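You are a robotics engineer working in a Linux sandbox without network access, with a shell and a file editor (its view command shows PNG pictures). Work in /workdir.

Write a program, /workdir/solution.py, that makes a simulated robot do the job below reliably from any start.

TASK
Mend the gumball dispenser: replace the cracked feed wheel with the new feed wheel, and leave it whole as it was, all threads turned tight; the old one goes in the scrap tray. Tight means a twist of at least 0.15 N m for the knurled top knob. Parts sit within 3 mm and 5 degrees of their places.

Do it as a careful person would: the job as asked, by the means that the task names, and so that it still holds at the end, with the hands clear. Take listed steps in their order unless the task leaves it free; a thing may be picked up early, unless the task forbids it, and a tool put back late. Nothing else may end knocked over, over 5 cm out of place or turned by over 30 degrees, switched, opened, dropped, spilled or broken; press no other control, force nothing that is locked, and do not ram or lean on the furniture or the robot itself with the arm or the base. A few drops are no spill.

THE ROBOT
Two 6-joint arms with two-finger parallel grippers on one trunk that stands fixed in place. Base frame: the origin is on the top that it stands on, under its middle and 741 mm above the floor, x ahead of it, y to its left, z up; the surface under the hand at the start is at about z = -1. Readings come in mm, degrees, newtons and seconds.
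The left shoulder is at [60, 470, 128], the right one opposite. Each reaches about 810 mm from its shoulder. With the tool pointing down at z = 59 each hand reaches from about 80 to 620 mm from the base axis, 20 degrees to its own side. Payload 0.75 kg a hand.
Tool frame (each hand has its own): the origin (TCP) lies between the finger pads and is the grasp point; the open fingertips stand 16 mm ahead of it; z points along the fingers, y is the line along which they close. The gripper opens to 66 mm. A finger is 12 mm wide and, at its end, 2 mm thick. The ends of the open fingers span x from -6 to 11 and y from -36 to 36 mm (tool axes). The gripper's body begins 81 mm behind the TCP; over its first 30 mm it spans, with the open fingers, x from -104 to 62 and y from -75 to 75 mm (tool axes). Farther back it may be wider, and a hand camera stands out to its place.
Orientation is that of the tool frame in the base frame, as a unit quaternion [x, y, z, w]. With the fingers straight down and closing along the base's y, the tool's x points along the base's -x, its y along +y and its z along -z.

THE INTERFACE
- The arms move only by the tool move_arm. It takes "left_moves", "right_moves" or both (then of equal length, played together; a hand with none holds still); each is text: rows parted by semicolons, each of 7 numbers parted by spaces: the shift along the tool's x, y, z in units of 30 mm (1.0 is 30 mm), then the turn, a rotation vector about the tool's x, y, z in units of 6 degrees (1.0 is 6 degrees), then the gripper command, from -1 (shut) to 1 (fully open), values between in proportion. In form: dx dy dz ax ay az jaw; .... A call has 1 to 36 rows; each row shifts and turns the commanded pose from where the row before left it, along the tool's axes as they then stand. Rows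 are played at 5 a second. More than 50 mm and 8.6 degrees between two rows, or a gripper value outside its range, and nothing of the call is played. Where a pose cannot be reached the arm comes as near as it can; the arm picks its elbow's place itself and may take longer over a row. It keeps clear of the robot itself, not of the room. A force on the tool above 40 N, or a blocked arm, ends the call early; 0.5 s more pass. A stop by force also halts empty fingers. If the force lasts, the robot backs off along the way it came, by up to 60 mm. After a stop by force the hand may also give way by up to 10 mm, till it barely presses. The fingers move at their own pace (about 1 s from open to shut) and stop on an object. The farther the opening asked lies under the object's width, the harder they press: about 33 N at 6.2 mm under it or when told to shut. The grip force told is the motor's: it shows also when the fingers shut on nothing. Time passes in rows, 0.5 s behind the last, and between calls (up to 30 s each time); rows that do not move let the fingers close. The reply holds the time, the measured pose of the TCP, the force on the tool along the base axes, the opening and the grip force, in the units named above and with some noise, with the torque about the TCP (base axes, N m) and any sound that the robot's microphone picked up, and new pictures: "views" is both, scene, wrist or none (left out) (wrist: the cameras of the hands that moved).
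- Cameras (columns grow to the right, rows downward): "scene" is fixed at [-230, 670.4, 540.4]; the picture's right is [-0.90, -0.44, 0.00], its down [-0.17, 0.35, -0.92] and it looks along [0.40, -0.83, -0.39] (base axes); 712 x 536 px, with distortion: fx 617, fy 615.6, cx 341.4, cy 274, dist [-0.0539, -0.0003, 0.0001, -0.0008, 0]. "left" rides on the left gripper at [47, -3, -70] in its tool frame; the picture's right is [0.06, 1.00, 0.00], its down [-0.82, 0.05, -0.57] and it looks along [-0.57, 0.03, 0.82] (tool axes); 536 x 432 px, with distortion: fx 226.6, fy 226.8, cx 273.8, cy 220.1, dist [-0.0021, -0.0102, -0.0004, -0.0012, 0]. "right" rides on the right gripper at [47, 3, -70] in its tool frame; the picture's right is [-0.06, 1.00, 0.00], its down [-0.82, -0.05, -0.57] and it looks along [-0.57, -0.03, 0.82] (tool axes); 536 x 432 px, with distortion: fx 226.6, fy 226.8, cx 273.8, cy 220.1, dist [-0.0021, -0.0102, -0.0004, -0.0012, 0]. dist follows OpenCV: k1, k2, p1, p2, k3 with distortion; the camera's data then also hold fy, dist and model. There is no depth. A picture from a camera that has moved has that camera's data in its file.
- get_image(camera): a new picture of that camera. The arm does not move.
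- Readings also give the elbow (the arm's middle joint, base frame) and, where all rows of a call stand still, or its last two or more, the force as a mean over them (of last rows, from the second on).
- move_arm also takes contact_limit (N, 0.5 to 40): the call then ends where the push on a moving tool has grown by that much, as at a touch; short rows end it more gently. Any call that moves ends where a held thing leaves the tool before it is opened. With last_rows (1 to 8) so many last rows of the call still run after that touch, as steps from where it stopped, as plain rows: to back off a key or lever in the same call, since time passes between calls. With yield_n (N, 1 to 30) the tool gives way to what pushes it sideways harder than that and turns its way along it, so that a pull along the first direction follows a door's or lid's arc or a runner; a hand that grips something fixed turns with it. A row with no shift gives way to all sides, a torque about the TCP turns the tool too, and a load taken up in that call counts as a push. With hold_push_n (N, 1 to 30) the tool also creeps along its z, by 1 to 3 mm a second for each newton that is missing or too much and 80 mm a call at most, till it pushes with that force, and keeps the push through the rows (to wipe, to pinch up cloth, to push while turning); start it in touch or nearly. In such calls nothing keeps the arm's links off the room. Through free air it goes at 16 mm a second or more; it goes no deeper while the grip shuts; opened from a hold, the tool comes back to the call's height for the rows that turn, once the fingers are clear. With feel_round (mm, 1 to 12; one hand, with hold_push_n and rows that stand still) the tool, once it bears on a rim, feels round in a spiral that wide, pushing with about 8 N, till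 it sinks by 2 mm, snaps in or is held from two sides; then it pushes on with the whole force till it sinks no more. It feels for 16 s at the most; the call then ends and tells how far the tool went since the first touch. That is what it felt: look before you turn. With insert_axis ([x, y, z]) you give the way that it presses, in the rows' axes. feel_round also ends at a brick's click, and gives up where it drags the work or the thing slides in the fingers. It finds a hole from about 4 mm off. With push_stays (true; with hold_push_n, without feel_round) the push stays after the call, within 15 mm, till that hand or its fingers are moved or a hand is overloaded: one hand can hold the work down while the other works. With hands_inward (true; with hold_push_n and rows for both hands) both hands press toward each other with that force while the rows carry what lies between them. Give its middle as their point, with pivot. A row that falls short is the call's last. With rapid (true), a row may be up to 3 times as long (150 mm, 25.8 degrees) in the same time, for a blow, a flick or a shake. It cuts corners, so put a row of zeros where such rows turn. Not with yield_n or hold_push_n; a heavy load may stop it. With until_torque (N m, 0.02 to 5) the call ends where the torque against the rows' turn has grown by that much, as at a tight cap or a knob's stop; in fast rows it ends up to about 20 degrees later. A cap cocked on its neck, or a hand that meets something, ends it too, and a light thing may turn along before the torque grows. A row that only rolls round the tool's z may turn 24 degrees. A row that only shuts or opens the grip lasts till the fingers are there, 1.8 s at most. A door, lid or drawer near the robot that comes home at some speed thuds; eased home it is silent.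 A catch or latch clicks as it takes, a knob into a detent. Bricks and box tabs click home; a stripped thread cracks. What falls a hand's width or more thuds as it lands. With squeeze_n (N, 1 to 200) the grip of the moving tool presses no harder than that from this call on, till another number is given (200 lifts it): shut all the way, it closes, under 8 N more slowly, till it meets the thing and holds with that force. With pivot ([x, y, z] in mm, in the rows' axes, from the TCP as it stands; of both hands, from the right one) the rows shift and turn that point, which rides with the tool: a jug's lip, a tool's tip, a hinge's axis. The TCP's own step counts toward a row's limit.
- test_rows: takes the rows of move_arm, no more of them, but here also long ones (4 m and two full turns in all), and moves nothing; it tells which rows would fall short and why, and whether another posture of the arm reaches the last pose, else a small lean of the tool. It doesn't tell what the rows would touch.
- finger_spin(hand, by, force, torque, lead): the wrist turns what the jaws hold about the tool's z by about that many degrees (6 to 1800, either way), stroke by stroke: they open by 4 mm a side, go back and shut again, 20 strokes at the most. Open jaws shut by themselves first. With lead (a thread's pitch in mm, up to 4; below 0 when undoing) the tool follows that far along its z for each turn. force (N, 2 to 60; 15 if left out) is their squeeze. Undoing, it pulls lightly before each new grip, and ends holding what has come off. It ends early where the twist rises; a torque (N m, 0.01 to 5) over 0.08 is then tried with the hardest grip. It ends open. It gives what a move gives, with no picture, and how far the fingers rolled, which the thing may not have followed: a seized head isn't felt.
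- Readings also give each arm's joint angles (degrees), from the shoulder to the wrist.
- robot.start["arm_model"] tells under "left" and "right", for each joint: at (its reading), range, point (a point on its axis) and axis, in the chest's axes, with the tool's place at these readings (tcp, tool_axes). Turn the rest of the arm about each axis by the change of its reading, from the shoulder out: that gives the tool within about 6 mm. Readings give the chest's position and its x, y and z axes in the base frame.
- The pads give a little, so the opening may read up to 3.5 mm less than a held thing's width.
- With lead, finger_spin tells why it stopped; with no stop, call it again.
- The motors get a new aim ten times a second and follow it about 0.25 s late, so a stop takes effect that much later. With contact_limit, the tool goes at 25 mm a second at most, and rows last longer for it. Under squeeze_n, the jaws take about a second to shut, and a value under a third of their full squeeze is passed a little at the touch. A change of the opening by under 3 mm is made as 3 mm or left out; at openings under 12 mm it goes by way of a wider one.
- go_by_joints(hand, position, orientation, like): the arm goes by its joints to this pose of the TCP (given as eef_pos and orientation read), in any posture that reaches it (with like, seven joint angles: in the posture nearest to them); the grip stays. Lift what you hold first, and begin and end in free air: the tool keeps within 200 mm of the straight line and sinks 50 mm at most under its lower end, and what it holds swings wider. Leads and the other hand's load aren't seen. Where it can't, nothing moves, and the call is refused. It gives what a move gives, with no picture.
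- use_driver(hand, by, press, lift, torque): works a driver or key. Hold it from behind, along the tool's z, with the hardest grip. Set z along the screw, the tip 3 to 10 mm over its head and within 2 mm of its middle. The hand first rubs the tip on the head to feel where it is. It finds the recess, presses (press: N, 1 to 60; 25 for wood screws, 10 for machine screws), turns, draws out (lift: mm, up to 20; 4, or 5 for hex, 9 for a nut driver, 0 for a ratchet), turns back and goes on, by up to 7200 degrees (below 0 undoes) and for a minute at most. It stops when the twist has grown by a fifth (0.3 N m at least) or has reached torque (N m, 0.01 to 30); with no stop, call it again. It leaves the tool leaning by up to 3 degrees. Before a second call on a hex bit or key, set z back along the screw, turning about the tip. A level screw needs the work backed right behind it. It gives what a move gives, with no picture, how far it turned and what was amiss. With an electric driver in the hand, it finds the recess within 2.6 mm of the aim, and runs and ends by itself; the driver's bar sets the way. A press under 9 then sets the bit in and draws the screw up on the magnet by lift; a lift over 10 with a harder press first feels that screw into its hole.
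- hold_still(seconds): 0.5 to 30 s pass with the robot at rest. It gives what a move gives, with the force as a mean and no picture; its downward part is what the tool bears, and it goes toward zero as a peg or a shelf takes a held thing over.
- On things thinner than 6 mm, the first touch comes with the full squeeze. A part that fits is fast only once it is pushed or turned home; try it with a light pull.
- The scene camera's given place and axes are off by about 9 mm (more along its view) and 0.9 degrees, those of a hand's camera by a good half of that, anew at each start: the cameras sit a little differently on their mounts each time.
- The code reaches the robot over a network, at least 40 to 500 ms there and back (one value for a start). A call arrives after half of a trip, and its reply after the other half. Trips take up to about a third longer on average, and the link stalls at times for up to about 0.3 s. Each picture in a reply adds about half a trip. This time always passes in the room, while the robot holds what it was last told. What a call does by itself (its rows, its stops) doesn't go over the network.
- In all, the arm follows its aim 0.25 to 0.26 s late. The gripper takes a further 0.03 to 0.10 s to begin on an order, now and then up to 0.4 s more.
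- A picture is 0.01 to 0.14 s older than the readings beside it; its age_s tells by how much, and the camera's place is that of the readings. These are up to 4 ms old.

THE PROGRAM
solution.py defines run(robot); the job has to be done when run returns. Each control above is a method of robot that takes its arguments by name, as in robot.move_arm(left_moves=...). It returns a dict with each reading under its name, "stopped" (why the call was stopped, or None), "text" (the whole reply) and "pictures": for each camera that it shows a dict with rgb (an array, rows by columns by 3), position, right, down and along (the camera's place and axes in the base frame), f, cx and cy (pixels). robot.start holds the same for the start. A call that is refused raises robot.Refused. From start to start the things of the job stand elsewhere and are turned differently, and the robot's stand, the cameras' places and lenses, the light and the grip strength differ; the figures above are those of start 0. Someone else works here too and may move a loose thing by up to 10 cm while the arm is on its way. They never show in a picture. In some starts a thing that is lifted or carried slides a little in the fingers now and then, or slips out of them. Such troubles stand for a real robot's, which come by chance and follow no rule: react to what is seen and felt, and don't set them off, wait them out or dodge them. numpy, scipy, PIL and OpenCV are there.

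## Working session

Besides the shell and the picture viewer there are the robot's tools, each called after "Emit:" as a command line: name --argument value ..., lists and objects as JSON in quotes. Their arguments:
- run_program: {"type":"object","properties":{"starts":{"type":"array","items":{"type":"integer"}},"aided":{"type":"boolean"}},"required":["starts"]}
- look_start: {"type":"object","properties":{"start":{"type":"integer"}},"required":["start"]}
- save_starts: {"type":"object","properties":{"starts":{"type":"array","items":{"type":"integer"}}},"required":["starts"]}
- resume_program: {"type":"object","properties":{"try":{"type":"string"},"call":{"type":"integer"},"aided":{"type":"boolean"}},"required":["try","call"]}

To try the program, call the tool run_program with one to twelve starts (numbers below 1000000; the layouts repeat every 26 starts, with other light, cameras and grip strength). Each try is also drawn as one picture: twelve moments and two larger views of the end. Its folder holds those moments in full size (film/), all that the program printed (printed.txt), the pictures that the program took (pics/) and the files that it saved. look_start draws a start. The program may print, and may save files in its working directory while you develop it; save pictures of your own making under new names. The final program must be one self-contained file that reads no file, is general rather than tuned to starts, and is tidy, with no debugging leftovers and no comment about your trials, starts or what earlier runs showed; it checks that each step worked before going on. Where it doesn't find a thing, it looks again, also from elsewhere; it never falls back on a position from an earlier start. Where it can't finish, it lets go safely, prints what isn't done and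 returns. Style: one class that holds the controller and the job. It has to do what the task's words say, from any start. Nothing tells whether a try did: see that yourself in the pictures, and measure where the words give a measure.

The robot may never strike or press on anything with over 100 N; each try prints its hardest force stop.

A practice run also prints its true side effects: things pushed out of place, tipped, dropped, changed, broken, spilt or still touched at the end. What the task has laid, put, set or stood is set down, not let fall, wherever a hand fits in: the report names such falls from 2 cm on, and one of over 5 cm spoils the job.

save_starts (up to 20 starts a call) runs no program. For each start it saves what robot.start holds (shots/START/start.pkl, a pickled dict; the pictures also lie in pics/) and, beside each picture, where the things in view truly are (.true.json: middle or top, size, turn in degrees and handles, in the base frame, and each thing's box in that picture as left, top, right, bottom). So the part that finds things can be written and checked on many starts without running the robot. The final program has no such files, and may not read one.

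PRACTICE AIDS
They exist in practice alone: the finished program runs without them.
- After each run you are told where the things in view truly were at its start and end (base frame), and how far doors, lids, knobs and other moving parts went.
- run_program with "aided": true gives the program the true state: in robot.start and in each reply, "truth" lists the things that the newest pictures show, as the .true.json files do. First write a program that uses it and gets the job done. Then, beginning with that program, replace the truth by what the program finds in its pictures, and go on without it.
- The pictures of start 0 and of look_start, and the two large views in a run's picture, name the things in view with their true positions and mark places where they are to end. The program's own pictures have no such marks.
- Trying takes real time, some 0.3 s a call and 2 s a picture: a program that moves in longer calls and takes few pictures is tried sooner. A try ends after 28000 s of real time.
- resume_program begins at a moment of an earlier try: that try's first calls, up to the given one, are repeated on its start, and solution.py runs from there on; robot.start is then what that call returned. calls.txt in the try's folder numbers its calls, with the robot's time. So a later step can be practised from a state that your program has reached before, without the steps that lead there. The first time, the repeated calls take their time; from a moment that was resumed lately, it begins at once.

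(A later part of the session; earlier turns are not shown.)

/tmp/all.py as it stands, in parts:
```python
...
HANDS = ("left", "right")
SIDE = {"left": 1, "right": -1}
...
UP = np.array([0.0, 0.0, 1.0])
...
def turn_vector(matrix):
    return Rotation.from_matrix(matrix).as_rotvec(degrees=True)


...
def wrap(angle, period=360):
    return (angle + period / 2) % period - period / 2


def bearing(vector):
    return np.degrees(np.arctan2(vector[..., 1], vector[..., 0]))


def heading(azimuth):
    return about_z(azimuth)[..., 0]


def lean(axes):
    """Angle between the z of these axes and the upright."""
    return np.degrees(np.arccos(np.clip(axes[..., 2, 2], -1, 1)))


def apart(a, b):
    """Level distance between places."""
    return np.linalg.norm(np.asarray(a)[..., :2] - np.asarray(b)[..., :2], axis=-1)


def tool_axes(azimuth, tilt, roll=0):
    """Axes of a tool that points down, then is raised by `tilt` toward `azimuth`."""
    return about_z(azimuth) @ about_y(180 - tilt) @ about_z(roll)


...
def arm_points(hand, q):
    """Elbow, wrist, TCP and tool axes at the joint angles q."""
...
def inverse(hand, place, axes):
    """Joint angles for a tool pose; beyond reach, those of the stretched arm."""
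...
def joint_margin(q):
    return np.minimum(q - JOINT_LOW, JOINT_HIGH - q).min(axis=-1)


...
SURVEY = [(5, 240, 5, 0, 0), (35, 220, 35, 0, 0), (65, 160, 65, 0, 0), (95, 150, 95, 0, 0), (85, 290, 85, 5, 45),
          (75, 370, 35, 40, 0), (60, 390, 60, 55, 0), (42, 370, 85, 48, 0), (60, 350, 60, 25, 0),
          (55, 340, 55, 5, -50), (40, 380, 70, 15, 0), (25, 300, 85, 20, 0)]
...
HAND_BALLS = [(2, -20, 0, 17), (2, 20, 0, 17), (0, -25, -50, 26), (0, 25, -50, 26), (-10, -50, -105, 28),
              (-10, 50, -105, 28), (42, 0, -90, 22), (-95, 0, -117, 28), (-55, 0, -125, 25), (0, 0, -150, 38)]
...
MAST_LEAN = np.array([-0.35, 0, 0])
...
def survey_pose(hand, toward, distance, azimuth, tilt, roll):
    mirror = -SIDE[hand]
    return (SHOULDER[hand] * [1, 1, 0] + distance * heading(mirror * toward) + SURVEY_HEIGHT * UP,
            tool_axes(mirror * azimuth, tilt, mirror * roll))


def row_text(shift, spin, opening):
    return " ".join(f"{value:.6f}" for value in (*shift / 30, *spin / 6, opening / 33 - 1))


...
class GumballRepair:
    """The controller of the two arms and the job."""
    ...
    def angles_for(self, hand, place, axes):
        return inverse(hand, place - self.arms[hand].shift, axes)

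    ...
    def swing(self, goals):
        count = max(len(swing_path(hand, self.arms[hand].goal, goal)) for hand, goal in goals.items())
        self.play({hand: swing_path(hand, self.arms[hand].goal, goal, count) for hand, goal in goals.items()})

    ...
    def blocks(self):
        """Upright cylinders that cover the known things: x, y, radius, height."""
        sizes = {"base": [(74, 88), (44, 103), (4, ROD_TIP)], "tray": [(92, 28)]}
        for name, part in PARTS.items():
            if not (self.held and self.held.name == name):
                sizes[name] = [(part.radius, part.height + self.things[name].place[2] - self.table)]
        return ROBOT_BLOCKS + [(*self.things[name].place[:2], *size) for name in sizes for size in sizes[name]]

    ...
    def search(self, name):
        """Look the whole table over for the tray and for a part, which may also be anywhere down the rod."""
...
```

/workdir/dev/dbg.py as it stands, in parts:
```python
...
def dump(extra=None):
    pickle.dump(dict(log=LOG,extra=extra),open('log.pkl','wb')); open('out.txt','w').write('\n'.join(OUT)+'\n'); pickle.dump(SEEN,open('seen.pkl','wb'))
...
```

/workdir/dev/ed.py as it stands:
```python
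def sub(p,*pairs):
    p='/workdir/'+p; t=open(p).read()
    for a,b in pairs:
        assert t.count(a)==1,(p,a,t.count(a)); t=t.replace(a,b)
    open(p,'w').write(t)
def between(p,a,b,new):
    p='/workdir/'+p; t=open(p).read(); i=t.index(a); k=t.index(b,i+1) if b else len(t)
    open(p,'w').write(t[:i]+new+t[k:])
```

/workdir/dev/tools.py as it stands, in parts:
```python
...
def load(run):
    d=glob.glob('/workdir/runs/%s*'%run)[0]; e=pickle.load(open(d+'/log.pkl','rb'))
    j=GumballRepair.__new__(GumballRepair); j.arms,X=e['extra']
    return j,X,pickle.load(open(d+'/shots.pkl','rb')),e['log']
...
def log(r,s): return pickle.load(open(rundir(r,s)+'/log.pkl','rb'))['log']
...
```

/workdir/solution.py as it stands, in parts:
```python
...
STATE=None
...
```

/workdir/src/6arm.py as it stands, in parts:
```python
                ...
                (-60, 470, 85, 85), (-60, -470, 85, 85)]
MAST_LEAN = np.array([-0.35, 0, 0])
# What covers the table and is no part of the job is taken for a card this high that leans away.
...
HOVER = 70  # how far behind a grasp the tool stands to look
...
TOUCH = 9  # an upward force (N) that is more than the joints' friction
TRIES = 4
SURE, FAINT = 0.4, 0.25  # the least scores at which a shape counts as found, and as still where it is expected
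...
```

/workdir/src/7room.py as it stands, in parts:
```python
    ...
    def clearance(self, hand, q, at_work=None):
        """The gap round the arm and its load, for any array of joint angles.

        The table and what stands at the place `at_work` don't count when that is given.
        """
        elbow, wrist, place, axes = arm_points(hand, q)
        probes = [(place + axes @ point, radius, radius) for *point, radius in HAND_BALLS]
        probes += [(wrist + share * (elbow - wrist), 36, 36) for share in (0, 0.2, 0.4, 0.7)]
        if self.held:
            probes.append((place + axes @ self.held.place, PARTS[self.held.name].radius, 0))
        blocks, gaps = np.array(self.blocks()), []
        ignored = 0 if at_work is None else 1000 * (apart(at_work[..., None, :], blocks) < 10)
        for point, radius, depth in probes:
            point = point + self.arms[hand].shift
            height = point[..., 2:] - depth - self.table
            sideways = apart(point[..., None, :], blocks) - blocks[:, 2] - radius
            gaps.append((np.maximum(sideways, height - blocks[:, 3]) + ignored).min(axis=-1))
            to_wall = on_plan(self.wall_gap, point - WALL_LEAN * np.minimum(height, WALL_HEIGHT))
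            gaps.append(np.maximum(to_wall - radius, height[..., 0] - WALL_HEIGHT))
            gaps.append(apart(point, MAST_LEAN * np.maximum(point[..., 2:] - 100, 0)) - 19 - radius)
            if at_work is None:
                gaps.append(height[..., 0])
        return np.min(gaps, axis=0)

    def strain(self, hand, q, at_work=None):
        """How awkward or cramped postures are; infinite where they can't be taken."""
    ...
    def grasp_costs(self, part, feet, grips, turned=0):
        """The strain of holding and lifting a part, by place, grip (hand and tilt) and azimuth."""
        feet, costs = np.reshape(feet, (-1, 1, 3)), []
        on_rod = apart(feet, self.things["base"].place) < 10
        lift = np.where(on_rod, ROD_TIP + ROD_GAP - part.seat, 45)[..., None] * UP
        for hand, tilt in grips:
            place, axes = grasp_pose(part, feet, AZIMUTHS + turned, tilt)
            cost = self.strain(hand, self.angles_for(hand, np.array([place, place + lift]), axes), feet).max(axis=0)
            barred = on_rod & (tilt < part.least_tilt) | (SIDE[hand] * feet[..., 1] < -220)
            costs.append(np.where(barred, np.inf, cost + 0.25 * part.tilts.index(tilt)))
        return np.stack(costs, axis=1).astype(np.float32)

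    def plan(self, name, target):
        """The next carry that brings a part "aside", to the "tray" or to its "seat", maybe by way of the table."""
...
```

```bash
cd /workdir && grep -n -B6 -A10 "out of reach" runs/023_start11/out.txt | cut -c1-260 | head -60; ls cache | tr '\n' ' '; ls dev; ls runs | wc -l; df -h /workdir | tail -1; nproc
```

```text
65-[299] ..gauge#37 [17.5  0.1 27.5] d [ 0.  0. -0.] [-0.   0.   0.1] lean 0.30 s 0.76 w 18.90
66-[308] ..lower -1.56 9 side 1.47 lag 3.68 [3.7 2.6 1.  1.4] F (6 5 5 5 6) end [ 0.7  0.3 -1.6]
67-[309] ..gauge#38 [17.7  0.1 27.4] d [ 0.1  0.  -0.1] [-0.   0.3  0.1] lean 0.43 s 0.77 w 18.90
68-[333] ..lower -0.90 24 side 2.38 lag 6.57 [5.2 5.7 4.9 6.1] F (6 5 5 4 5) end [ 0.2  0.1 -0.9]
69-[334] ..gauge#39 [17.9  0.2 27.2] d [ 0.2  0.1 -0.2] [0.  0.7 0.5] lean 0.53 s 0.77 w 18.60
70-[342] ..lower 1.53 8 side 1.15 lag 5.03 [ 5.   7.4 11.7  3.6] F (3 4 9 14 -5) end [ 0.3 -0.3  3. ]
71:[345] ....   !! move_arm (right hand out of reach, approached as far as the arm can: row 3 (row 3: the arm would meet the robot's body; short by 4.0 mm and 0.0 degrees)) None
72:[346] ....XX play Mishap('the arm stopped short: out of reach')
73-[346] CLEAR new wheel
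74-[346]    truth (base [  5. 135. 112.] -99 0) (new [  8. 135. 101.] 142 0)
75:[349] ..   !! move_arm (right hand out of reach, approached as far as the arm can: row 2 (row 2: the arm would meet the robot's body; short by 3.0 mm and 0.0 degrees)) None
76:[350] ..XX play Mishap('the arm stopped short: out of reach')
77-[350] CLEAR new wheel
78-[350]    truth (base [  5. 135. 112.] -99 0) (new [  8. 135. 101.] 142 0)
79:[353] ..   !! move_arm (right hand out of reach, approached as far as the arm can: row 1 (row 1: the arm would meet the robot's body; short by 5.0 mm and 0.0 degrees)) None
80:[354] ..XX play Mishap('the arm stopped short: out of reach')
81-[354] CLEAR new wheel
82-[354]    truth (base [  5. 135. 112.] -99 0) (new [  8. 135. 101.] 142 0)
83:[357] ..   !! move_arm (right hand out of reach, approached as far as the arm can: row 1 (row 1: the arm would meet the robot's body; short by 3.0 mm and 0.0 degrees)) None
84:[358] ..XX play Mishap('the arm stopped short: out of reach')
85-[358] CLEAR new wheel
86-[358]    truth (base [  5. 135. 112.] -99 0) (new [  8. 135. 101.] 142 0)
87:[361] ..   !! move_arm (right hand out of reach, approached as far as the arm can: row 1 (row 1: the arm would meet the robot's body; short by 6.0 mm and 0.0 degrees)) None
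88:[362] ..XX play Mishap('the arm stopped short: out of reach')
89-[362] SEARCH new wheel
90-[364] .travel gaps 9.00 9.00 36.31 72
91-[388] found {place:[  9.6 137.5  84.6] yaw:170.57} (new wheel)
92-[388]    truth (base [  5. 135. 112.] -99 0) (new [  8. 135. 101.] 142 0)
93-[388] === STATE new_seat t 774.50
94-[388] .plan {hand:left tilt:40 azimuth:180 target:seat place:[  8.4 137.1  83.8] yaw:172.44 cost:2.35}
95-[392] ....match#40 base with wheel 1 d [ 0.1 -0.2  0.5] yaw 0.09 s 0.72
96-[394] ....match#41 base with wheel 2 d [-0.  -0.2  0.1] yaw -0.32 s 0.72
97-[401] ..gauge#42 [18.4  0.  25.7] d [ 1.  -0.  -1.5] [-0.1  0.6 -0.6] lean 0.65 s 0.69 w 18.90
98-[406] ...match#43 base 2 d [ 0.2 -0.5 -0.9] yaw 1.54 s 0.78
27.pkl 28.pkl 29.pkl 30.pkl 31.pkl 33.pkl 34.pkl 37.pkl 39.pkl 40.pkl 42.pkl 46.pkl a10.py
a11.py
a12.py
a13.py
a14.py
a15.py
a16.py
a17.py
a18.py
a2.py
a3.py
a4.py
a5.py
a6.py
a7.py
a8.py
a9.py
ba.py
base.py
build.py
dbg.py
e1.py
e10.py
e11.py
e12.py
e13.py
e14.py
e15.py
e16.py
e17.py
e2.py
e3.py
e4.py
e5.py
e6.py
e7.py
e8.py
e9.py
ed.py
fitk.py
fitk2.py
mont.py
o.sh
out.sh
prep.py
show.py
stock.py
sum.py
t1.py
t10.py
t11.py
t12.py
t13.py
t14.py
t15.py
t16.py
t17.py
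t18.py
t19.py
t2.py
t20.py
t21.py
t22.py
t3.py
t4.py
t5.py
t6.py
t7.py
t8.py
t9.py
t_cal.py
tools.py
57
/dev/vda        252G  4.8G   77G   6% /
2
```

```bash
cd /workdir && cat dev/build.py && cat > dev/e18.py <<'E'
def run(robot):
    rng=np.random.default_rng(0); res=[]
    j=GumballRepair(robot)
    j.swing({hand: j.angles_for(hand, *survey_pose(hand, *SURVEY[0])) for hand in HANDS})
    def gap(hand,q):
        elbow, wrist, place, axes = arm_points(hand, q)
        probes = [(place + axes @ point, radius) for *point, radius in HAND_BALLS]
        probes += [(wrist + share * (elbow - wrist), 36) for share in (0, 0.2, 0.4, 0.7)]
        return np.array([apart(p, MAST_LEAN * np.maximum(p[..., 2:] - 100, 0)) - 19 - r for p,r in probes])
    for hand in HANDS:
      for trial in range(60):
        while True:
            ang=rng.uniform(-110,110); z=rng.choice([15,100,105,200,260,340]); R=tool_axes(rng.uniform(0,360),rng.choice([0,10,20,35,40,45]))
            P=np.array([heading(ang)*r+z*UP for r in np.arange(260,85,-5)])
            Q=inverse(hand,P,np.array([R]*len(P))); G=gap(hand,Q).min(0)
            if joint_margin(Q).min()>2 and G[0]>50 and G.min()<-5: break
        p0,R0=j.arms[hand].aim
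        rows=[row_text((P[0]-p0)@R0,turn_vector(R0.T@R),66)]+[row_text((b-a)@R,np.zeros(3),66) for a,b in zip(P,P[1:])]
        try: t=robot.test_rows(**{hand+'_moves':';'.join(rows)})['text']
        except robot.Refused as e: t='REF '+str(e)
        res.append((hand,P,R,Q,gap(hand,Q),t))
    pickle.dump(res,open('res.pkl','wb'))
E
python3 dev/build.py e18 && echo ok
```

```text
import sys,glob,pickle,base64,zlib
# usage: build.py experiment [run [key]]
t=''.join(open(f).read() for f in sorted(glob.glob('/workdir/src/[1-8]*.py')))+open('/workdir/dev/dbg.py').read()
if len(sys.argv)>2:
    run=glob.glob('/workdir/runs/%s*'%sys.argv[2])[0]
    if len(sys.argv)>3: b=open(run+'/state_%s.pkl'%sys.argv[3],'rb').read()
    else: b=pickle.dumps(pickle.load(open(run+'/log.pkl','rb'))['extra'])
    t+='\nimport base64,zlib\nSTATE=pickle.loads(zlib.decompress(base64.b64decode(%r)))\n'%base64.b64encode(zlib.compress(b))
else: t+='\nSTATE=None\n'
t+='KEY=%r\n'%(sys.argv[3] if len(sys.argv)>3 else None)
open('/workdir/solution.py','w').write(t+open('/workdir/dev/%s.py'%sys.argv[1]).read())
ok
```

Emit:
run_program --starts '[11]' --aided true

```text
start 11: the program ran to its end; ended at 28 s after 123 calls; force stops 0; side effects: none; picture: runs/024_start11/film.png
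truly, at the start (base frame, mm): red machine base middle [5.0, 134.0, 112.0], turned -98.0 degrees; new feed wheel middle [114.0, -179.0, 13.0], turned -12.0 degrees; brush plate middle [8.0, 134.0, 103.0], turned -98.0 degrees; gumball globe middle [8.0, 134.0, 140.0], turned -98.0 degrees; globe lid middle [8.0, 134.0, 203.0], turned -98.0 degrees; knurled top knob middle [8.0, 134.0, 227.0], turned -98.0 degrees; cracked feed wheel middle [8.0, 134.0, 101.0], turned -98.0 degrees; scrap tray top [52.0, 287.0, 2.0], turned -8.0 degrees; leaflet middle [310.0, -267.0, 131.0], turned -84.0 degrees; gumball refill jar middle [421.0, 487.0, 63.0], turned -94.0 degrees; scrap tray middle [52.0, 287.0, 12.0], turned -98.0 degrees
truly, at the end (base frame, mm): red machine base middle [5.0, 134.0, 112.0], turned -98.0 degrees; new feed wheel middle [114.0, -179.0, 13.0], turned -12.0 degrees; brush plate middle [8.0, 134.0, 103.0], turned -98.0 degrees; gumball globe middle [8.0, 134.0, 140.0], turned -98.0 degrees; globe lid middle [8.0, 134.0, 203.0], turned -98.0 degrees; knurled top knob middle [8.0, 134.0, 227.0], turned -98.0 degrees; cracked feed wheel middle [8.0, 134.0, 101.0], turned -98.0 degrees; scrap tray top [52.0, 287.0, 2.0], turned -8.0 degrees; gumball refill jar middle [421.0, 487.0, 63.0], turned -94.0 degrees; leaflet middle [310.0, -267.0, 131.0], turned -84.0 degrees; scrap tray middle [52.0, 287.0, 12.0], turned -98.0 degrees
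```

```bash
cd /workdir && cat > /tmp/a.py <<'E'
exec(open('dev/tools.py').read())
import re
res=pickle.load(open('runs/024_start11/res.pkl','rb'))
for r in res[:3]: print(r[-1][:500]); print()
E
python3 /tmp/a.py
```

```text
left hand would fall short: row 35 (row 35: the arm would meet the robot's body; short by 8.0 mm and 0.0 degrees; no clear posture reaches the last pose from here; it does with the tool turned by [0.0, -15.0, 2.0] degrees about the base axes)

every row is in reach

left hand would fall short: row 28, 29, 30, 31, 32, 33, 34, 35 (row 28: the arm would meet the robot's body; short by 7.0 mm and 0.0 degrees; no clear posture reaches the last pose from here; it does with the tool turned by [-9.0, 12.0, 0.0] degrees about the base axes)
```

```bash
cd /workdir && cat > /tmp/a.py <<'E'
exec(open('dev/tools.py').read())
import re
res=pickle.load(open('runs/024_start11/res.pkl','rb'))
out=[]
for hand,P,R,Q,G,t in res:
    m=re.search(r'\(row (\d+): the arm would meet the robot.s body; short by ([\d.]+)',t)
    if not m:
        continue
    k=int(m.group(1))-1-float(m.group(2))/5
    if k<0: continue
    g=np.array([np.interp(k,np.arange(G.shape[1]),x) for x in G])
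    out.append((g.min(),g.argmin(),P[0][2],180-lean(R),wrap(bearing(R[:,1])-90-bearing(-P[0]))))
out.sort(reverse=True)
print(len(out))
for o in out[:30]: print(np.array(o))
print(np.percentile([o[0] for o in out],[0,10,50,90]))
E
python3 /tmp/a.py
```

```text
101
[ 25.14   4.    15.    20.   129.69]
[  24.38    9.     15.     35.   -158.13]
[  20.53    5.     15.     35.   -125.63]
[ 20.15   9.    15.    40.   155.3 ]
[ 18.73   9.    15.    35.   158.42]
[ 18.11   4.    15.    20.   111.25]
[  17.86    5.     15.     35.   -129.91]
[ 17.86   4.    15.    35.   121.39]
[  17.29    5.     15.     45.   -121.53]
[ 16.93   4.    15.    40.   117.71]
[15.29  4.   15.   20.   97.05]
[ 14.89   4.    15.    40.   133.42]
[ 13.32   5.    15.    20.   -97.32]
[  12.71    9.     15.     40.   -157.27]
[  12.68    6.     15.     10.   -170.33]
[  12.66    5.     15.     45.   -127.85]
[  12.2    6.    15.    20.  -165.2]
[ 11.88  10.    15.    40.   161.98]
[ 11.44   6.    15.    20.   171.79]
[ 11.18  10.    15.    35.   166.63]
[   9.99    5.     15.     35.   -148.54]
[   9.92    6.     15.     20.   -177.4 ]
[  9.85  11.   100.    45.   168.08]
[   9.53    5.     15.     40.   -148.19]
[  9.31   4.    15.    45.   144.64]
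[  8.7    4.   105.    45.   133.81]
[  7.47   4.   100.    40.   128.63]
[  7.41   9.    15.    45.   161.7 ]
[   7.34   10.     15.     35.   -176.99]
[   7.19    5.    200.     35.   -102.35]
[-8.34 -6.05  0.94 15.29]
```

```bash
cd /workdir && cat > /tmp/a.py <<'E'
exec(open('dev/tools.py').read())
import re
res=pickle.load(open('runs/024_start11/res.pkl','rb'))
def gap(hand,q,mr,blocks):
    elbow, wrist, place, axes = arm_points(hand, q); blocks=np.array(blocks)
    probes = [(place + axes @ point, radius) for *point, radius in HAND_BALLS]
    probes += [(wrist + share * (elbow - wrist), 36) for share in (0, 0.2, 0.4, 0.7)]
    g=[apart(p, MAST_LEAN * np.maximum(p[..., 2:] - 100, 0)) - mr - r for p,r in probes]
    g+=[np.maximum(apart(p[None],blocks)-blocks[:,2]-r,p[2]-r-blocks[:,3]).min() for p,r in probes]
    return min(g)
B=[]
for hand,P,R,Q,G,t in res:
    m=re.search(r'\(row (\d+): the arm would meet the robot.s body; short by ([\d.]+)',t)
    if not m: continue
    k=int(m.group(1))-1-float(m.group(2))/5
    if k<0: continue
    B.append((hand,np.array([np.interp(k,np.arange(len(Q)),x) for x in Q.T]),P[0][2]))
for mr,bl in [(19,[(0, 0, 54, 60), (0, 0, 35, 115)]),(28,[(0, 0, 54, 60), (0, 0, 35, 115)]),(29,[(0, 0, 54, 60), (0, 0, 45, 115)]),(30,[(0, 0, 54, 60), (0, 0, 46, 115)])]:
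    g=np.array([gap(h,q,mr,bl) for h,q,_ in B]); z=np.array([b[2] for b in B])
    print(mr,bl,[(zz,round(g[z==zz].max(),1),round(np.median(g[z==zz]),1)) for zz in sorted(set(z))])
E
python3 /tmp/a.py; sed -n 1,40p dev/t22.py
```

```text
19 [(0, 0, 54, 60), (0, 0, 35, 115)] [(np.float64(15.0), np.float64(5.6), np.float64(-6.8)), (np.float64(100.0), np.float64(9.8), np.float64(-2.6)), (np.float64(105.0), np.float64(3.9), np.float64(-0.7)), (np.float64(200.0), np.float64(7.2), np.float64(-1.8)), (np.float64(260.0), np.float64(1.2), np.float64(-2.3))]
28 [(0, 0, 54, 60), (0, 0, 35, 115)] [(np.float64(15.0), np.float64(5.6), np.float64(-8.4)), (np.float64(100.0), np.float64(0.8), np.float64(-10.3)), (np.float64(105.0), np.float64(-0.3), np.float64(-9.7)), (np.float64(200.0), np.float64(-1.8), np.float64(-10.8)), (np.float64(260.0), np.float64(-7.8), np.float64(-11.3))]
29 [(0, 0, 54, 60), (0, 0, 45, 115)] [(np.float64(15.0), np.float64(-4.4), np.float64(-15.1)), (np.float64(100.0), np.float64(-0.2), np.float64(-11.3)), (np.float64(105.0), np.float64(-1.3), np.float64(-10.7)), (np.float64(200.0), np.float64(-2.8), np.float64(-11.8)), (np.float64(260.0), np.float64(-8.8), np.float64(-12.3))]
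30 [(0, 0, 54, 60), (0, 0, 46, 115)] [(np.float64(15.0), np.float64(-5.4), np.float64(-15.1)), (np.float64(100.0), np.float64(-1.2), np.float64(-12.3)), (np.float64(105.0), np.float64(-2.3), np.float64(-11.7)), (np.float64(200.0), np.float64(-3.8), np.float64(-12.8)), (np.float64(260.0), np.float64(-9.8), np.float64(-13.3))]
exec(open('/workdir/dev/tools.py').read())
for r,s,key,a,name in ((20,27,'tighten',610,'knob'),(22,8,'knob_seat',521,'knob'),(22,7,'knob_aside',126,'knob'),(22,1,'lid_seat',523,'lid'),(22,6,'globe_seat',471,'globe'),(22,4,'globe_seat',572,'globe'),(20,0,'plate_aside',215,'plate')):
    j,h=job_at(r,s,key,a); S=shots_of(r,s,a,a+28); V={h:[j.view_of(h,x) for x in S[h][:12]] for h in HANDS}; sh=SHAPES[PARTS[name].shape]; t0=time.time()
    ok=j.room_for(name,800)&(j.wall_gap>0)
    L=[find(sh,V[h],[j.table+2],ok) for h in HANDS]; b=best_of(L)
    print(r,s,name,'loose',*['%s %.2f'%(x.place.round(),x.score) for x in L],'next %.2f'%best_of(find(sh,V[h],[j.table+2],ok&(apart(PLAN,b.place)>50)) for h in HANDS).score,'seated',*['%.2f'%match(sh,V[h],j.things['base'].place+PARTS[name].seat*UP,np.eye(3)).score for h in HANDS])
```

```bash
cd /workdir && grep -l "\.plan(" dev/*.py; for f in $(grep -l "\.plan(" dev/t*.py | tail -2); do echo "--- $f"; cat $f; done; cat dev/a18.py; ls runs | tr '\n' ' '
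```

```text
dev/t15.py
--- dev/t15.py
exec(open('dev/tools.py').read())
ims=[]
for n in (list(map(int,sys.argv[1:])) or CACHED):
    d,B,T=pickle.load(open('stock/%d.pkl'%n,'rb')); j=GumballRepair.__new__(GumballRepair); vars(j).update(d); j.map_table(*B); B=B[0]; t0=time.time()
    im=np.zeros(B.shape+(3,),np.uint8); im[j.floor_gap>0]=110; im[j.wall_gap<0]+=np.array([90,0,0],np.uint8); im=np.ascontiguousarray(im[::-1,::-1])
    px=lambda P:(np.array(B.shape)-1-(np.asarray(P)[...,:2]-PLAN[0,0,:2])/CELL)[...,::-1].astype(np.int32)
    for k,t in T.items():
        c=np.array(t['centre']); P=c+np.array([[1,1,0],[1,-1,0],[-1,-1,0],[-1,1,0]])*t['size']/2@about_z(t['yaw']).T
        cv2.polylines(im,[px(P)],True,(0,0,255))
    for k in ['base']+j.stack: j.things[k].yaw=T['globe lid']['yaw']-90
    o=[n]
    for name,target in [(k,'aside') for k in ('knob','lid','globe','plate')]+[('cracked wheel','tray')]+[(k,'seat') for k in ('new wheel','plate','globe','lid','knob')]:
        for _ in range(4):
            try: m=j.plan(name,target)
            except Failure as f: o.append(str(f)); break
            th=j.things[name]; az2=m.azimuth+m.yaw-th.yaw
            o.append('%s>%s %s t%d %.1f|'%(name[:3],m.target[0],m.hand[0],m.tilt,m.cost))
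            if target!='seat' or name=='new wheel':
                col=(0,255,0) if m.hand=='left' else (0,255,255); cv2.circle(im,tuple(px(m.place)),int(PARTS[name].radius/2),col); cv2.putText(im,name[:3],tuple(px(m.place)),0,.45,(255,255,255))
                cv2.line(im,tuple(px(m.place)),tuple(px(m.place-70*heading(az2))),col); cv2.line(im,tuple(px(th.place)),tuple(px(th.place-70*heading(m.azimuth))),col)
            if name in j.stack: j.stack.remove(name)
            th.place,th.yaw=m.place,m.yaw
            if m.target=='seat': j.stack.append(name)
            if m.target==target: break
    print(*o,round(time.time()-t0)); cv2.putText(im,str(n),(5,25),0,.8,(255,255,255),2); ims.append(im)
sheet(ims,3)
exec(open('/workdir/dev/tools.py').read())
import re
for d in sorted(glob.glob('/workdir/runs/%03d_*'%int(sys.argv[1]))):
    s=d.split('start')[1]; L=log(sys.argv[1],s); S=seen(sys.argv[1],s); out=[]; new=False
    for l in open(d+'/out.txt'):
        new|='STATE new_seat' in l
        m=re.match(r'\[(\d+)\] \.*match#(\d+)',l)
        if not m: continue
        nm,V,p,R=S[int(m[2])]; c=int(m[1]); T={}
        if not nm.startswith('base') or 'yaw 0.00' in l or 'yaw -0.00' in l: continue
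        for _,k,e in L[:c]: T.update({t['name']:t for t in e.get('truth') or [] if 'centre' in t})
        t=T[{'base':'red machine base','base with plate':'brush plate','base with wheel':('cracked','new')[new]+' feed wheel'}[nm]]
        out.append('%s%s%d %.1f'%('lr'['right_moves' in k],nm.split()[-1][0].upper(),len(V),wrap(bearing(R[:,0])-t['yaw']+90,SHAPES[nm].period)))
    print(s,'|'.join(out))
003_start0 004_start0 004_start4 004_start7 005_start0 005_start6 006_start0 007_start0 008_start0 009_start0 010_start0 011_start0 012_start0 013_start27 013_start28 013_start29 013_start30 013_start31 013_start33 013_start34 013_start37 013_start39 013_start40 013_start42 013_start46 014_start0 014_start31 014_start37 015_start0 015_start27 015_start31 016_start31 017_start31 018_start0 019_start31 020_start0 020_start27 020_start28 021_start0 022_start1 022_start2 022_start3 022_start4 022_start5 022_start6 022_start7 022_start8 023_start10 023_start11 023_start12 023_start13 023_start14 023_start2 023_start3 023_start4 023_start7 023_start9 024_start11 
```

```bash
cd /workdir && cp -r src src_023 && cat > dev/t23.py <<'E'
exec(open('/workdir/dev/tools.py').read())
done=set()
for f in sorted(glob.glob('/workdir/runs/*/state_unscrew.pkl'),reverse=True):
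    n=int(f.split('start')[1].split('/')[0])
    if n%26 in done or (len(sys.argv)>1 and str(n) not in sys.argv[1:]): continue
    done.add(n%26)
    j=GumballRepair.__new__(GumballRepair); vars(j).update(pickle.load(open(f,'rb'))); t0=time.time()
    T={}
    for _,_,d in pickle.load(open(f.replace('state_unscrew','log'),'rb'))['log'][:30]: T.update({t['name']:t for t in d.get('truth') or [] if 'centre' in t})
    if not T: continue
    for k in ['base']+j.stack: j.things[k].yaw=T['globe lid']['yaw']-90
    o=[n]
    for name,target in [(k,'aside') for k in ('knob','lid','globe','plate')]+[('cracked wheel','tray')]+[(k,'seat') for k in ('new wheel','plate','globe','lid','knob')]:
        for _ in range(4):
            try: m=j.plan(name,target)
            except Mishap as e: o.append(str(e)); break
            th=j.things[name]
            o.append('%s>%s %s%d %.1f|'%(name[:2],m.target[0],m.hand[0],m.tilt,m.cost))
            if name in j.stack: j.stack.remove(name)
            th.place,th.yaw=m.place,m.yaw
            if m.target=='seat': j.stack.append(name)
            if m.target==target: break
    print(*o,round(time.time()-t0),flush=True)
E
python3 - <<'E'
exec(open('/workdir/dev/ed.py').read())
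sub('src/6arm.py',("(0, 0, 35, 115)","(0, 0, 45, 115)"),("MAST_LEAN = np.array([-0.35, 0, 0])","MAST_RADIUS, MAST_LEAN = 29, np.array([-0.35, 0, 0])"),("TRIES = 4","TRIES = 6"))
sub('src/7room.py',("100, 0)) - 19 - radius","100, 0)) - MAST_RADIUS - radius"),
("""            cost = self.strain(hand, self.angles_for(hand, np.array([place, place + lift]), axes), feet).max(axis=0)
            barred = on_rod & (tilt < part.least_tilt) | (SIDE[hand] * feet[..., 1] < -220)
""","""            cost = self.strain(hand, self.angles_for(hand, np.array([place, place + lift]), axes), feet).max(axis=0)
            cost += np.exp((15 - self.clearance(hand, self.angles_for(hand, place - HOVER * axes[..., 2], axes), feet)) / 6)
            barred = on_rod & (tilt < part.least_tilt) | (SIDE[hand] * feet[..., 1] < -220)
"""))
E
time python3 dev/t23.py
```

```text
9 kn>a r0 5.0| li>a r20 7.6| gl>a r30 15.7| pl>a l40 7.4| cr>t l40 3.7| ne>s r40 2.8| pl>s l40 4.1| gl>a r30 22.9| gl>s r20 2.2| li>s r10 7.6| kn>s r0 3.2| 8
7 kn>a l10 5.8| li>a l10 7.3| gl>a l30 9.7| pl>a l40 7.5| cr>t l40 3.0| ne>s r40 3.2| pl>s l40 3.9| gl>a l30 22.3| gl>s l30 3.5| li>s l20 3.5| kn>s l10 3.9| 9
4 kn>a r0 5.2| li>a l20 7.1| gl>a l30 11.2| pl>a l40 7.3| cr>t l40 3.5| ne>s r40 3.3| pl>s l40 3.3| gl>a l20 16.4| gl>s l30 4.5| li>s l20 6.7| kn>s r0 2.6| 9
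3 kn>a r0 5.2| li>a r10 6.5| gl>a r30 13.5| pl>a r35 9.4| cr>t r40 6.0| ne>s r35 2.6| pl>s r35 4.6| gl>a l20 21.9| gl>s r20 2.8| li>s r10 3.6| kn>s r0 3.5| 9
2 kn>a r0 4.9| li>a r10 9.5| gl>a r30 13.6| pl>a l40 6.8| cr>t l40 4.0| ne>s r35 4.4| pl>s l40 4.2| gl>a l30 33.4| gl>s r30 7.6| li>s r10 2.2| kn>s r0 2.3| 9
14 kn>a r0 6.2| li>a r20 8.6| gl>a r30 10.3| pl>a l45 10.4| cr>t r40 5.4| ne>s r40 2.7| pl>s l45 6.9| gl>a l30 23.7| gl>s r30 7.1| li>s r10 4.8| kn>s r0 1.6| 10
13 kn>a r0 5.8| li>a l20 6.4| gl>a r20 11.9| pl>a l40 7.6| cr>t l40 3.1| ne>s r40 3.6| pl>s l40 3.3| gl>a r20 14.6| gl>s r20 2.8| li>s l20 4.5| kn>s r10 2.7| 9
12 kn>a r0 5.8| li>a l20 7.8| gl>a l30 12.9| pl>a r40 9.6| cr>t l40 3.2| ne>s r40 3.0| pl>s r40 2.9| gl>s l30 9.1| li>s l20 5.2| kn>s r0 2.4| 5
11 kn>a l0 2.8| li>a l10 5.2| gl>a l20 8.3| pl>a l40 7.8| cr>t l40 2.3| ne>s l40 6.1| pl>s l35 3.0| gl>s l10 3.8| li>s l10 1.4| kn>s l0 1.6| 7
10 kn>a r10 5.5| li>a l20 6.2| gl>a l30 9.9| pl>a r40 6.9| cr>t l40 3.3| ne>s r40 3.1| pl>s r40 3.5| gl>a l30 20.3| gl>s l30 6.2| li>s l20 3.4| kn>s r10 3.1| 11
8 kn>a r0 5.5| li>a r20 8.2| gl>a r30 14.3| pl>a l40 7.2| cr>t l40 4.5| ne>s r40 2.6| pl>s l40 4.4| gl>a r30 20.6| gl>s r20 1.7| li>s r20 7.6| kn>s r0 3.6| 9
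6 kn>a l20 6.4| li>a l20 7.8| gl>a l30 14.4| pl>a r40 8.0| cr>t l40 3.3| ne>s r40 3.8| pl>s r40 3.3| gl>s l30 4.9| li>s l30 9.4| kn>s l20 4.5| 6
5 kn>a r20 5.7| li>a l30 7.2| gl>a r30 13.1| pl>a r40 8.0| cr>t l40 3.6| ne>s r40 3.3| pl>s r40 3.3| gl>a r30 19.4| gl>s r30 4.0| li>s l20 5.6| kn>s r20 3.5| 11
1 kn>a r0 4.0| li>a r10 5.1| gl>a r30 10.2| pl>a r40 7.2| cr>t l40 4.7| ne>s r40 2.5| pl>s r40 2.2| gl>a r30 16.6| gl>s r20 1.5| li>s r10 3.4| kn>s r0 1.4| 12
0 kn>a l10 5.3| li>a l20 6.1| gl>a r20 10.4| pl>a l40 7.7| cr>t l40 3.1| ne>s r40 3.3| pl>s l40 3.0| gl>s r20 2.7| li>s l20 4.7| kn>s l10 3.2| 8/workdir/dev/t23.py:7: DeprecationWarning: Pickle, copy, and deepcopy support will be removed from itertools in Python 3.14.
  j=GumballRepair.__new__(GumballRepair); vars(j).update(pickle.load(open(f,'rb'))); t0=time.time()

real	2m12.602s
user	2m12.287s
sys	0m0.428s
```

```bash
cd /workdir && python3 dev/a18.py 23 2>&1 | cut -c1-250; python3 dev/a18.py 22 2>&1 | cut -c1-250; cat dev/a15.py; python3 dev/a15.py 20 | cut -c1-200
```

```text
10 rP1 1.0|lW1 0.6|lW2 0.5|rB2 1.2|rW1 1.2|rW2 0.1|rP1 1.9
11 lP1 0.0|lW1 -1.4|lW2 -1.3|rB2 0.4|lW1 0.5|lW2 0.2|lB2 2.7|lW1 -0.6|lW2 -0.3|lP1 -3.1
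12 rP1 -0.6|rP1 -0.4|rP2 -0.7|lW1 0.1|rB2 0.1|rW1 -0.1|rW2 -0.1|rP1 1.8
13 lP1 -0.7|lP1 -0.3|lP2 -0.6|lW1 -0.1|lW2 -0.2|rB2 0.7|rW1 -0.4|lW2 -0.0|lP1 -1.0
14 rP1 0.4|rP1 0.3|rP2 0.4|rW1 0.2|rW2 0.3|rB2 1.1|rW1 -0.1|rW2 0.3|rP1 -1.6
2 lP1 1.4|lP1 1.2|lP2 0.3|lW1 -0.2|lW2 -0.1|rB2 0.5|rW1 -0.2|lW2 0.5|lP1 -3.2|rP1 -0.8|rP2 -0.6|rW2 0.8|rP1 3.0
3 rP1 0.5|rP1 0.7|rP2 0.6|rW1 -0.3|rW2 -0.2|rB2 1.9|rW1 -0.9|rW2 -0.3|rP1 1.2
4 lP1 -0.6|lP1 -0.4|lP2 -0.6|lW1 0.1|lW2 -0.1|rB2 -0.3|rW1 -0.1|lW2 0.2|lP1 0.1
7 lP1 -0.0|lW1 1.0|rB2 0.7|rW1 -0.0|lW2 1.1|lP1 -1.3
9 rP1 -1.5|rP1 -1.8|rP2 -1.8|lW1 -0.3|lW2 -0.3|rB2 -1.1|rW1 -1.2|rW2 0.7|rP1 2.4|rP2 2.5|rW2 -0.5|rP1 2.4|rP2 2.5|rW2 -0.4|rP1 1.1
1 rP1 1.0|lW1 0.0|lW2 -0.0|rB2 1.2|rW1 0.1|rW2 -0.6|rP1 0.5
2 
3 rP1 0.7|rP1 0.6|rP2 0.8|rW1 0.5|rW2 0.5|rB2 1.8|rW1 -0.3|rP1 -1.9
4 lP1 -0.4|lP1 -0.4|lP2 -0.2|lW1 0.0|lW2 -0.0|rB2 0.7|rW1 -0.3|lW2 0.0|lP1 -1.1
5 rP1 -1.1|rP1 -0.8|rP2 -0.8|lW1 0.0|lW2 -0.0|rB2 -0.1|rW1 -0.3|rW2 -0.6|rP1 -1.2
6 rP1 1.0|lW1 -0.7|lW2 -0.7|rB2 2.1|rW1 -0.1|rW2 -0.5|rP1 3.5
7 lP1 -0.0|lW1 0.9|lW2 0.9|rB2 1.8|rW1 0.0|lW2 -0.0|lP1 0.3
8 lP1 -0.7|lP1 -0.8|lP2 -0.9|lW1 -0.9|lW2 -0.9|rB2 1.6|rW1 0.1|lW2 -0.2|lP1 -0.0
# jumps of plate/wheel relative to base while enclosed
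import pickle,glob,sys,numpy as np
for f in sorted(glob.glob('/workdir/runs/*/log.pkl')):
    if int(f.split('/')[-2][:3])<int(sys.argv[1]): continue
    try: L=pickle.load(open(f,'rb')); L=L['log'] if isinstance(L,dict) else L
    except Exception as e: continue
    last=None; grip={}; ev=[]; t0=0
    for i,e in enumerate(L):
        d=e[2]; T={t['name']:t for t in d.get('truth') or [] if 'centre' in t}
        dt=d['time']-t0; t0=d['time']
        if not all(n in T for n in('red machine base','brush plate','gumball globe')): continue
        b,p,g=T['red machine base'],T['brush plate'],T['gumball globe']
        if np.linalg.norm(np.subtract(g['centre'],p['centre'])-[0,0,37])>6: last=None; continue
        rel=(p['yaw']-b['yaw']+180)%360-180; ph='new' if 'new feed wheel' in T and np.linalg.norm(np.subtract(T['new feed wheel']['centre'],p['centre']))<8 else 'old'
        if i and any(24<d[h+'_width']<29 for h in('left','right')) and abs(T.get('knurled top knob',b)['centre'][2]-p['centre'][2]-126)<6: grip[ph]=grip.get(ph,0)+dt
        if last is not None and abs(rel-last)>1.5: ev.append((i,ph,int(rel-last),d.get('stack',['?']*3)[-2:][0]))
        last=rel
    if grip: print(f.split('/')[-2],{k:int(v) for k,v in grip.items()},ev)
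020_start0 {'old': 58, 'new': 275} [(707, 'new', -2, 'roll'), (788, 'new', 15, 'roll'), (790, 'new', -20, 'roll')]
020_start27 {'old': 62, 'new': 70} []
020_start28 {'old': 66, 'new': 192} [(897, 'new', -8, 'roll'), (901, 'new', 2, 'roll')]
021_start0 {'new': 561} [(115, 'new', 9, 'roll')]
022_start1 {'old': 61, 'new': 66} []
022_start3 {'old': 61} []
022_start4 {'old': 63} []
022_start5 {'old': 60, 'new': 61} []
022_start6 {'old': 60, 'new': 65} []
022_start7 {'old': 58} []
022_start8 {'old': 70, 'new': 82} []
023_start10 {'old': 72, 'new': 80} []
023_start11 {'old': 63, 'new': 69} []
023_start12 {'old': 62, 'new': 70} []
023_start13 {'old': 67, 'new': 72} []
023_start14 {'old': 60, 'new': 63} [(615, 'new', -7, 'play')]
023_start2 {'old': 64, 'new': 67} []
023_start3 {'old': 62, 'new': 67} []
023_start4 {'old': 64, 'new': 74} [(486, 'new', -2, 'play')]
023_start7 {'old': 59, 'new': 67} []
023_start9 {'old': 59, 'new': 59} [(672, 'new', -3, 'play')]
```

```bash
cd /workdir && cat > /tmp/a.py <<'E'
exec(open('dev/tools.py').read())
for r,s,c in ((23,14,615),(23,9,672),(23,4,486)):
    L=log(r,s); print(r,s,len(L))
    for i in range(c-7,c+3):
        n,k,d=L[i]; T={t['name']:t for t in d.get('truth') or [] if 'centre' in t}; h='left' if 'left_moves' in k else 'right'
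        print(i,'%.1f'%d['time'],'/'.join(d['stack'][-4:-1]),d[h+'_width'],d[h+'_wrist_force'],*[(x.split()[-1][:2],T[x]['centre'][2],int(T[x]['yaw'])) for x in ('red machine base','new feed wheel','brush plate','gumball globe','globe lid','knurled top knob') if x in T])
E
python3 /tmp/a.py | cut -c1-230
```

```text
23 14 644
608 1046.8 grip_knob/press/play 27.7 [7.0, 10.4, 22.2] ('ba', 108.0, -131) ('wh', 97.0, -130) ('pl', 99.0, -130) ('gl', 136.0, -130) ('li', 199.0, -128) ('kn', 224.0, 39)
609 1050.6 tighten/wind/roll 27.7 [3.0, 5.0, 12.5] ('ba', 108.0, -131) ('wh', 97.0, -130) ('pl', 99.0, -130) ('gl', 136.0, -130) ('li', 199.0, -128) ('kn', 223.0, 99)
610 1051.4 release_knob/press/play 27.7 [2.3, 2.9, -1.2] ('ba', 108.0, -131) ('wh', 97.0, -130) ('pl', 99.0, -130) ('gl', 136.0, -130) ('li', 199.0, -128) ('kn', 223.0, 99)
611 1052.4 release_knob/set_opening/rest 41.7 [2.3, 5.4, 3.5] ('ba', 108.0, -131) ('wh', 97.0, -130) ('pl', 99.0, -130) ('gl', 136.0, -130) ('li', 199.0, -128) ('kn', 223.0, 99)
612 1056.0 tighten/grip_knob/roll 41.7 [2.0, 2.5, 1.4] ('ba', 108.0, -131) ('wh', 97.0, -130) ('pl', 99.0, -130) ('gl', 136.0, -130) ('li', 199.0, -128) ('kn', 223.0, 99)
613 1056.8 grip_knob/settle/play 41.7 [-2.7, -4.2, -5.6] ('ba', 108.0, -131) ('wh', 97.0, -130) ('pl', 99.0, -130) ('gl', 136.0, -130) ('li', 199.0, -128) ('kn', 223.0, 99)
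614 1058.0 grip_knob/set_opening/rest 26.9 [-3.1, -4.2, -0.2] ('ba', 108.0, -131) ('wh', 97.0, -130) ('pl', 99.0, -130) ('gl', 136.0, -130) ('li', 199.0, -128) ('kn', 223.0, 99)
615 1058.8 grip_knob/press/play 26.9 [2.6, 1.7, 13.4] ('ba', 108.0, -131) ('wh', 97.0, -135) ('pl', 99.0, -137) ('gl', 136.0, -130) ('li', 199.0, -128) ('kn', 223.0, 99)
616 1059.8 tighten/wind/roll 26.9 [1.3, 2.2, 13.6] ('ba', 108.0, -131) ('wh', 97.0, -135) ('pl', 99.0, -137) ('gl', 136.0, -130) ('li', 199.0, -128) ('kn', 223.0, 80)
617 1060.6 tighten/wind/roll 26.9 [4.3, 4.3, 16.9] ('ba', 108.0, -131) ('wh', 97.0, -135) ('pl', 99.0, -137) ('gl', 136.0, -130) ('li', 199.0, -128) ('kn', 223.0, 69)
23 9 770
665 1376.5 put_on/line/play 27.5 [2.2, 11.8, 5.0] ('ba', 111.0, -115) ('wh', 100.0, 4) ('pl', 102.0, -115) ('gl', 139.0, -115) ('li', 202.0, 110) ('kn', 245.0, -169)
666 1377.3 look/snap/rest 27.5 [2.9, 11.9, 5.0] ('ba', 111.0, -115) ('wh', 100.0, 4) ('pl', 102.0, -115) ('gl', 139.0, -115) ('li', 202.0, 110) ('kn', 245.0, -169)
667 1378.1 lower/line/play 27.5 [0.7, 3.9, 5.4] ('ba', 111.0, -115) ('wh', 100.0, 4) ('pl', 102.0, -115) ('gl', 139.0, -115) ('li', 202.0, 110) ('kn', 241.0, -169)
668 1378.9 lower/line/play 27.5 [2.9, 10.4, 3.2] ('ba', 111.0, -115) ('wh', 100.0, 4) ('pl', 102.0, -115) ('gl', 139.0, -115) ('li', 202.0, 110) ('kn', 240.0, -169)
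669 1379.7 lower/line/play 27.5 [2.5, 10.3, 6.1] ('ba', 111.0, -115) ('wh', 100.0, 4) ('pl', 102.0, -115) ('gl', 139.0, -115) ('li', 202.0, 110) ('kn', 236.0, -169)
670 1380.5 lower/line/play 27.4 [2.6, 11.1, 4.4] ('ba', 111.0, -115) ('wh', 100.0, 4) ('pl', 102.0, -115) ('gl', 139.0, -115) ('li', 202.0, 109) ('kn', 233.0, -171)
671 1381.3 lower/line/play 27.4 [3.7, 11.2, 6.8] ('ba', 111.0, -115) ('wh', 100.0, 4) ('pl', 102.0, -115) ('gl', 139.0, -115) ('li', 202.0, 109) ('kn', 232.0, -172)
672 1382.0 lower/line/play 27.3 [4.1, 12.6, 9.5] ('ba', 111.0, -115) ('wh', 100.0, 4) ('pl', 102.0, -118) ('gl', 139.0, -115) ('li', 202.0, 109) ('kn', 232.0, -172)
673 1382.8 lower/line/play 27.3 [-0.8, -7.1, -6.3] ('ba', 111.0, -115) ('wh', 100.0, 4) ('pl', 102.0, -118) ('gl', 139.0, -115) ('li', 202.0, 109) ('kn', 232.0, -172)
674 1384.0 draw_back/set_opening/rest 42.3 [-2.1, -9.0, -5.7] ('ba', 111.0, -115) ('wh', 100.0, 4) ('pl', 102.0, -118) ('gl', 139.0, -115) ('li', 202.0, 109) ('kn', 232.0, -172)
23 4 640
479 972.2 lower/line/play 23.3 [5.6, -13.9, 4.6] ('ba', 111.0, -42) ('wh', 100.0, -43) ('pl', 102.0, -41) ('gl', 139.0, -43) ('li', 218.0, -48) ('kn', 6.0, 109)
480 973.1 lower/line/play 23.3 [6.0, -14.3, 4.1] ('ba', 111.0, -42) ('wh', 100.0, -43) ('pl', 102.0, -41) ('gl', 139.0, -43) ('li', 214.0, -48) ('kn', 6.0, 109)
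481 974.0 look/snap/rest 23.3 [4.7, -15.1, 4.4] ('ba', 111.0, -42) ('wh', 100.0, -43) ('pl', 102.0, -41) ('gl', 139.0, -43) ('li', 213.0, -48) ('kn', 6.0, 109)
482 975.2 lower/line/play 23.3 [0.3, -1.5, 1.0] ('ba', 111.0, -42) ('wh', 100.0, -43) ('pl', 102.0, -41) ('gl', 139.0, -43) ('li', 212.0, -48) ('kn', 6.0, 109)
483 976.1 lower/line/play 23.3 [4.7, -13.1, 2.9] ('ba', 111.0, -42) ('wh', 100.0, -43) ('pl', 102.0, -41) ('gl', 139.0, -43) ('li', 211.0, -48) ('kn', 6.0, 109)
484 977.0 lower/line/play 23.3 [3.6, -12.8, 4.7] ('ba', 111.0, -42) ('wh', 100.0, -43) ('pl', 102.0, -40) ('gl', 139.0, -43) ('li', 208.0, -48) ('kn', 6.0, 109)
485 977.9 lower/line/play 23.3 [3.1, -10.1, 2.8] ('ba', 111.0, -42) ('wh', 100.0, -43) ('pl', 102.0, -40) ('gl', 139.0, -43) ('li', 204.0, -48) ('kn', 6.0, 109)
486 978.9 lower/line/play 23.3 [3.6, -9.1, 6.5] ('ba', 111.0, -42) ('wh', 100.0, -40) ('pl', 102.0, -42) ('gl', 139.0, -43) ('li', 202.0, -48) ('kn', 6.0, 109)
487 979.8 lower/line/play 23.3 [3.6, -8.4, 8.0] ('ba', 111.0, -42) ('wh', 100.0, -40) ('pl', 102.0, -42) ('gl', 139.0, -43) ('li', 202.0, -48) ('kn', 6.0, 109)
488 980.7 lower/line/play 23.3 [4.1, -9.6, 9.3] ('ba', 111.0, -42) ('wh', 100.0, -40) ('pl', 102.0, -42) ('gl', 139.0, -43) ('li', 202.0, -48) ('kn', 6.0, 109)
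```

```bash
cd /workdir && cat > dev/a19.py <<'E'
exec(open('/workdir/dev/tools.py').read())
import re
for r in sys.argv[1:]:
  for d in sorted(glob.glob('/workdir/runs/%03d_*'%int(r))):
    s=d.split('start')[1]; L=log(r,s); o=open(d+'/out.txt').read(); out=[]
    marks={k:int(c) for c,k in re.findall(r'\[(\d+)\] === STATE (\w+)',o)}
    T={}; hist=[]
    for _,_,e in L:
        T.update({t['name']:t for t in e.get('truth') or [] if 'centre' in t}); hist.append(dict(T))
    b0=hist[30]['red machine base']['yaw']
    for k in ('plate_aside','plate_seat','globe_seat','lid_seat','tighten','end'):
        if k in marks:
            T=hist[marks[k]-1]; b=T['red machine base']['yaw']
            out.append('%s b%+d w%+d p%+d'%(k[:7],wrap(b-b0),wrap(T[('new','cracked')[k=='plate_aside']+' feed wheel']['yaw']-b,120),wrap(T['brush plate']['yaw']-b)*(k!='plate_seat')))
    print(s,' | '.join(out),'g%+d l%+d'%(wrap(T['gumball globe']['yaw']-b),wrap(T['globe lid']['yaw']-b)))
E
python3 dev/a19.py 22 23
```

```text
1 plate_a b+0 w+0 p+0 | plate_s b+0 w+1 p+0 | globe_s b+0 w-7 p+0 | lid_sea b+0 w-7 p+0 | tighten b+0 w-7 p+0 | end b+0 w-7 p+0 g+0 l-8Traceback (most recent call last):
  File "/workdir/dev/a19.py", line 10, in <module>
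    b0=hist[30]['red machine base']['yaw']
       ~~~~^^^^
IndexError: list index out of range
```

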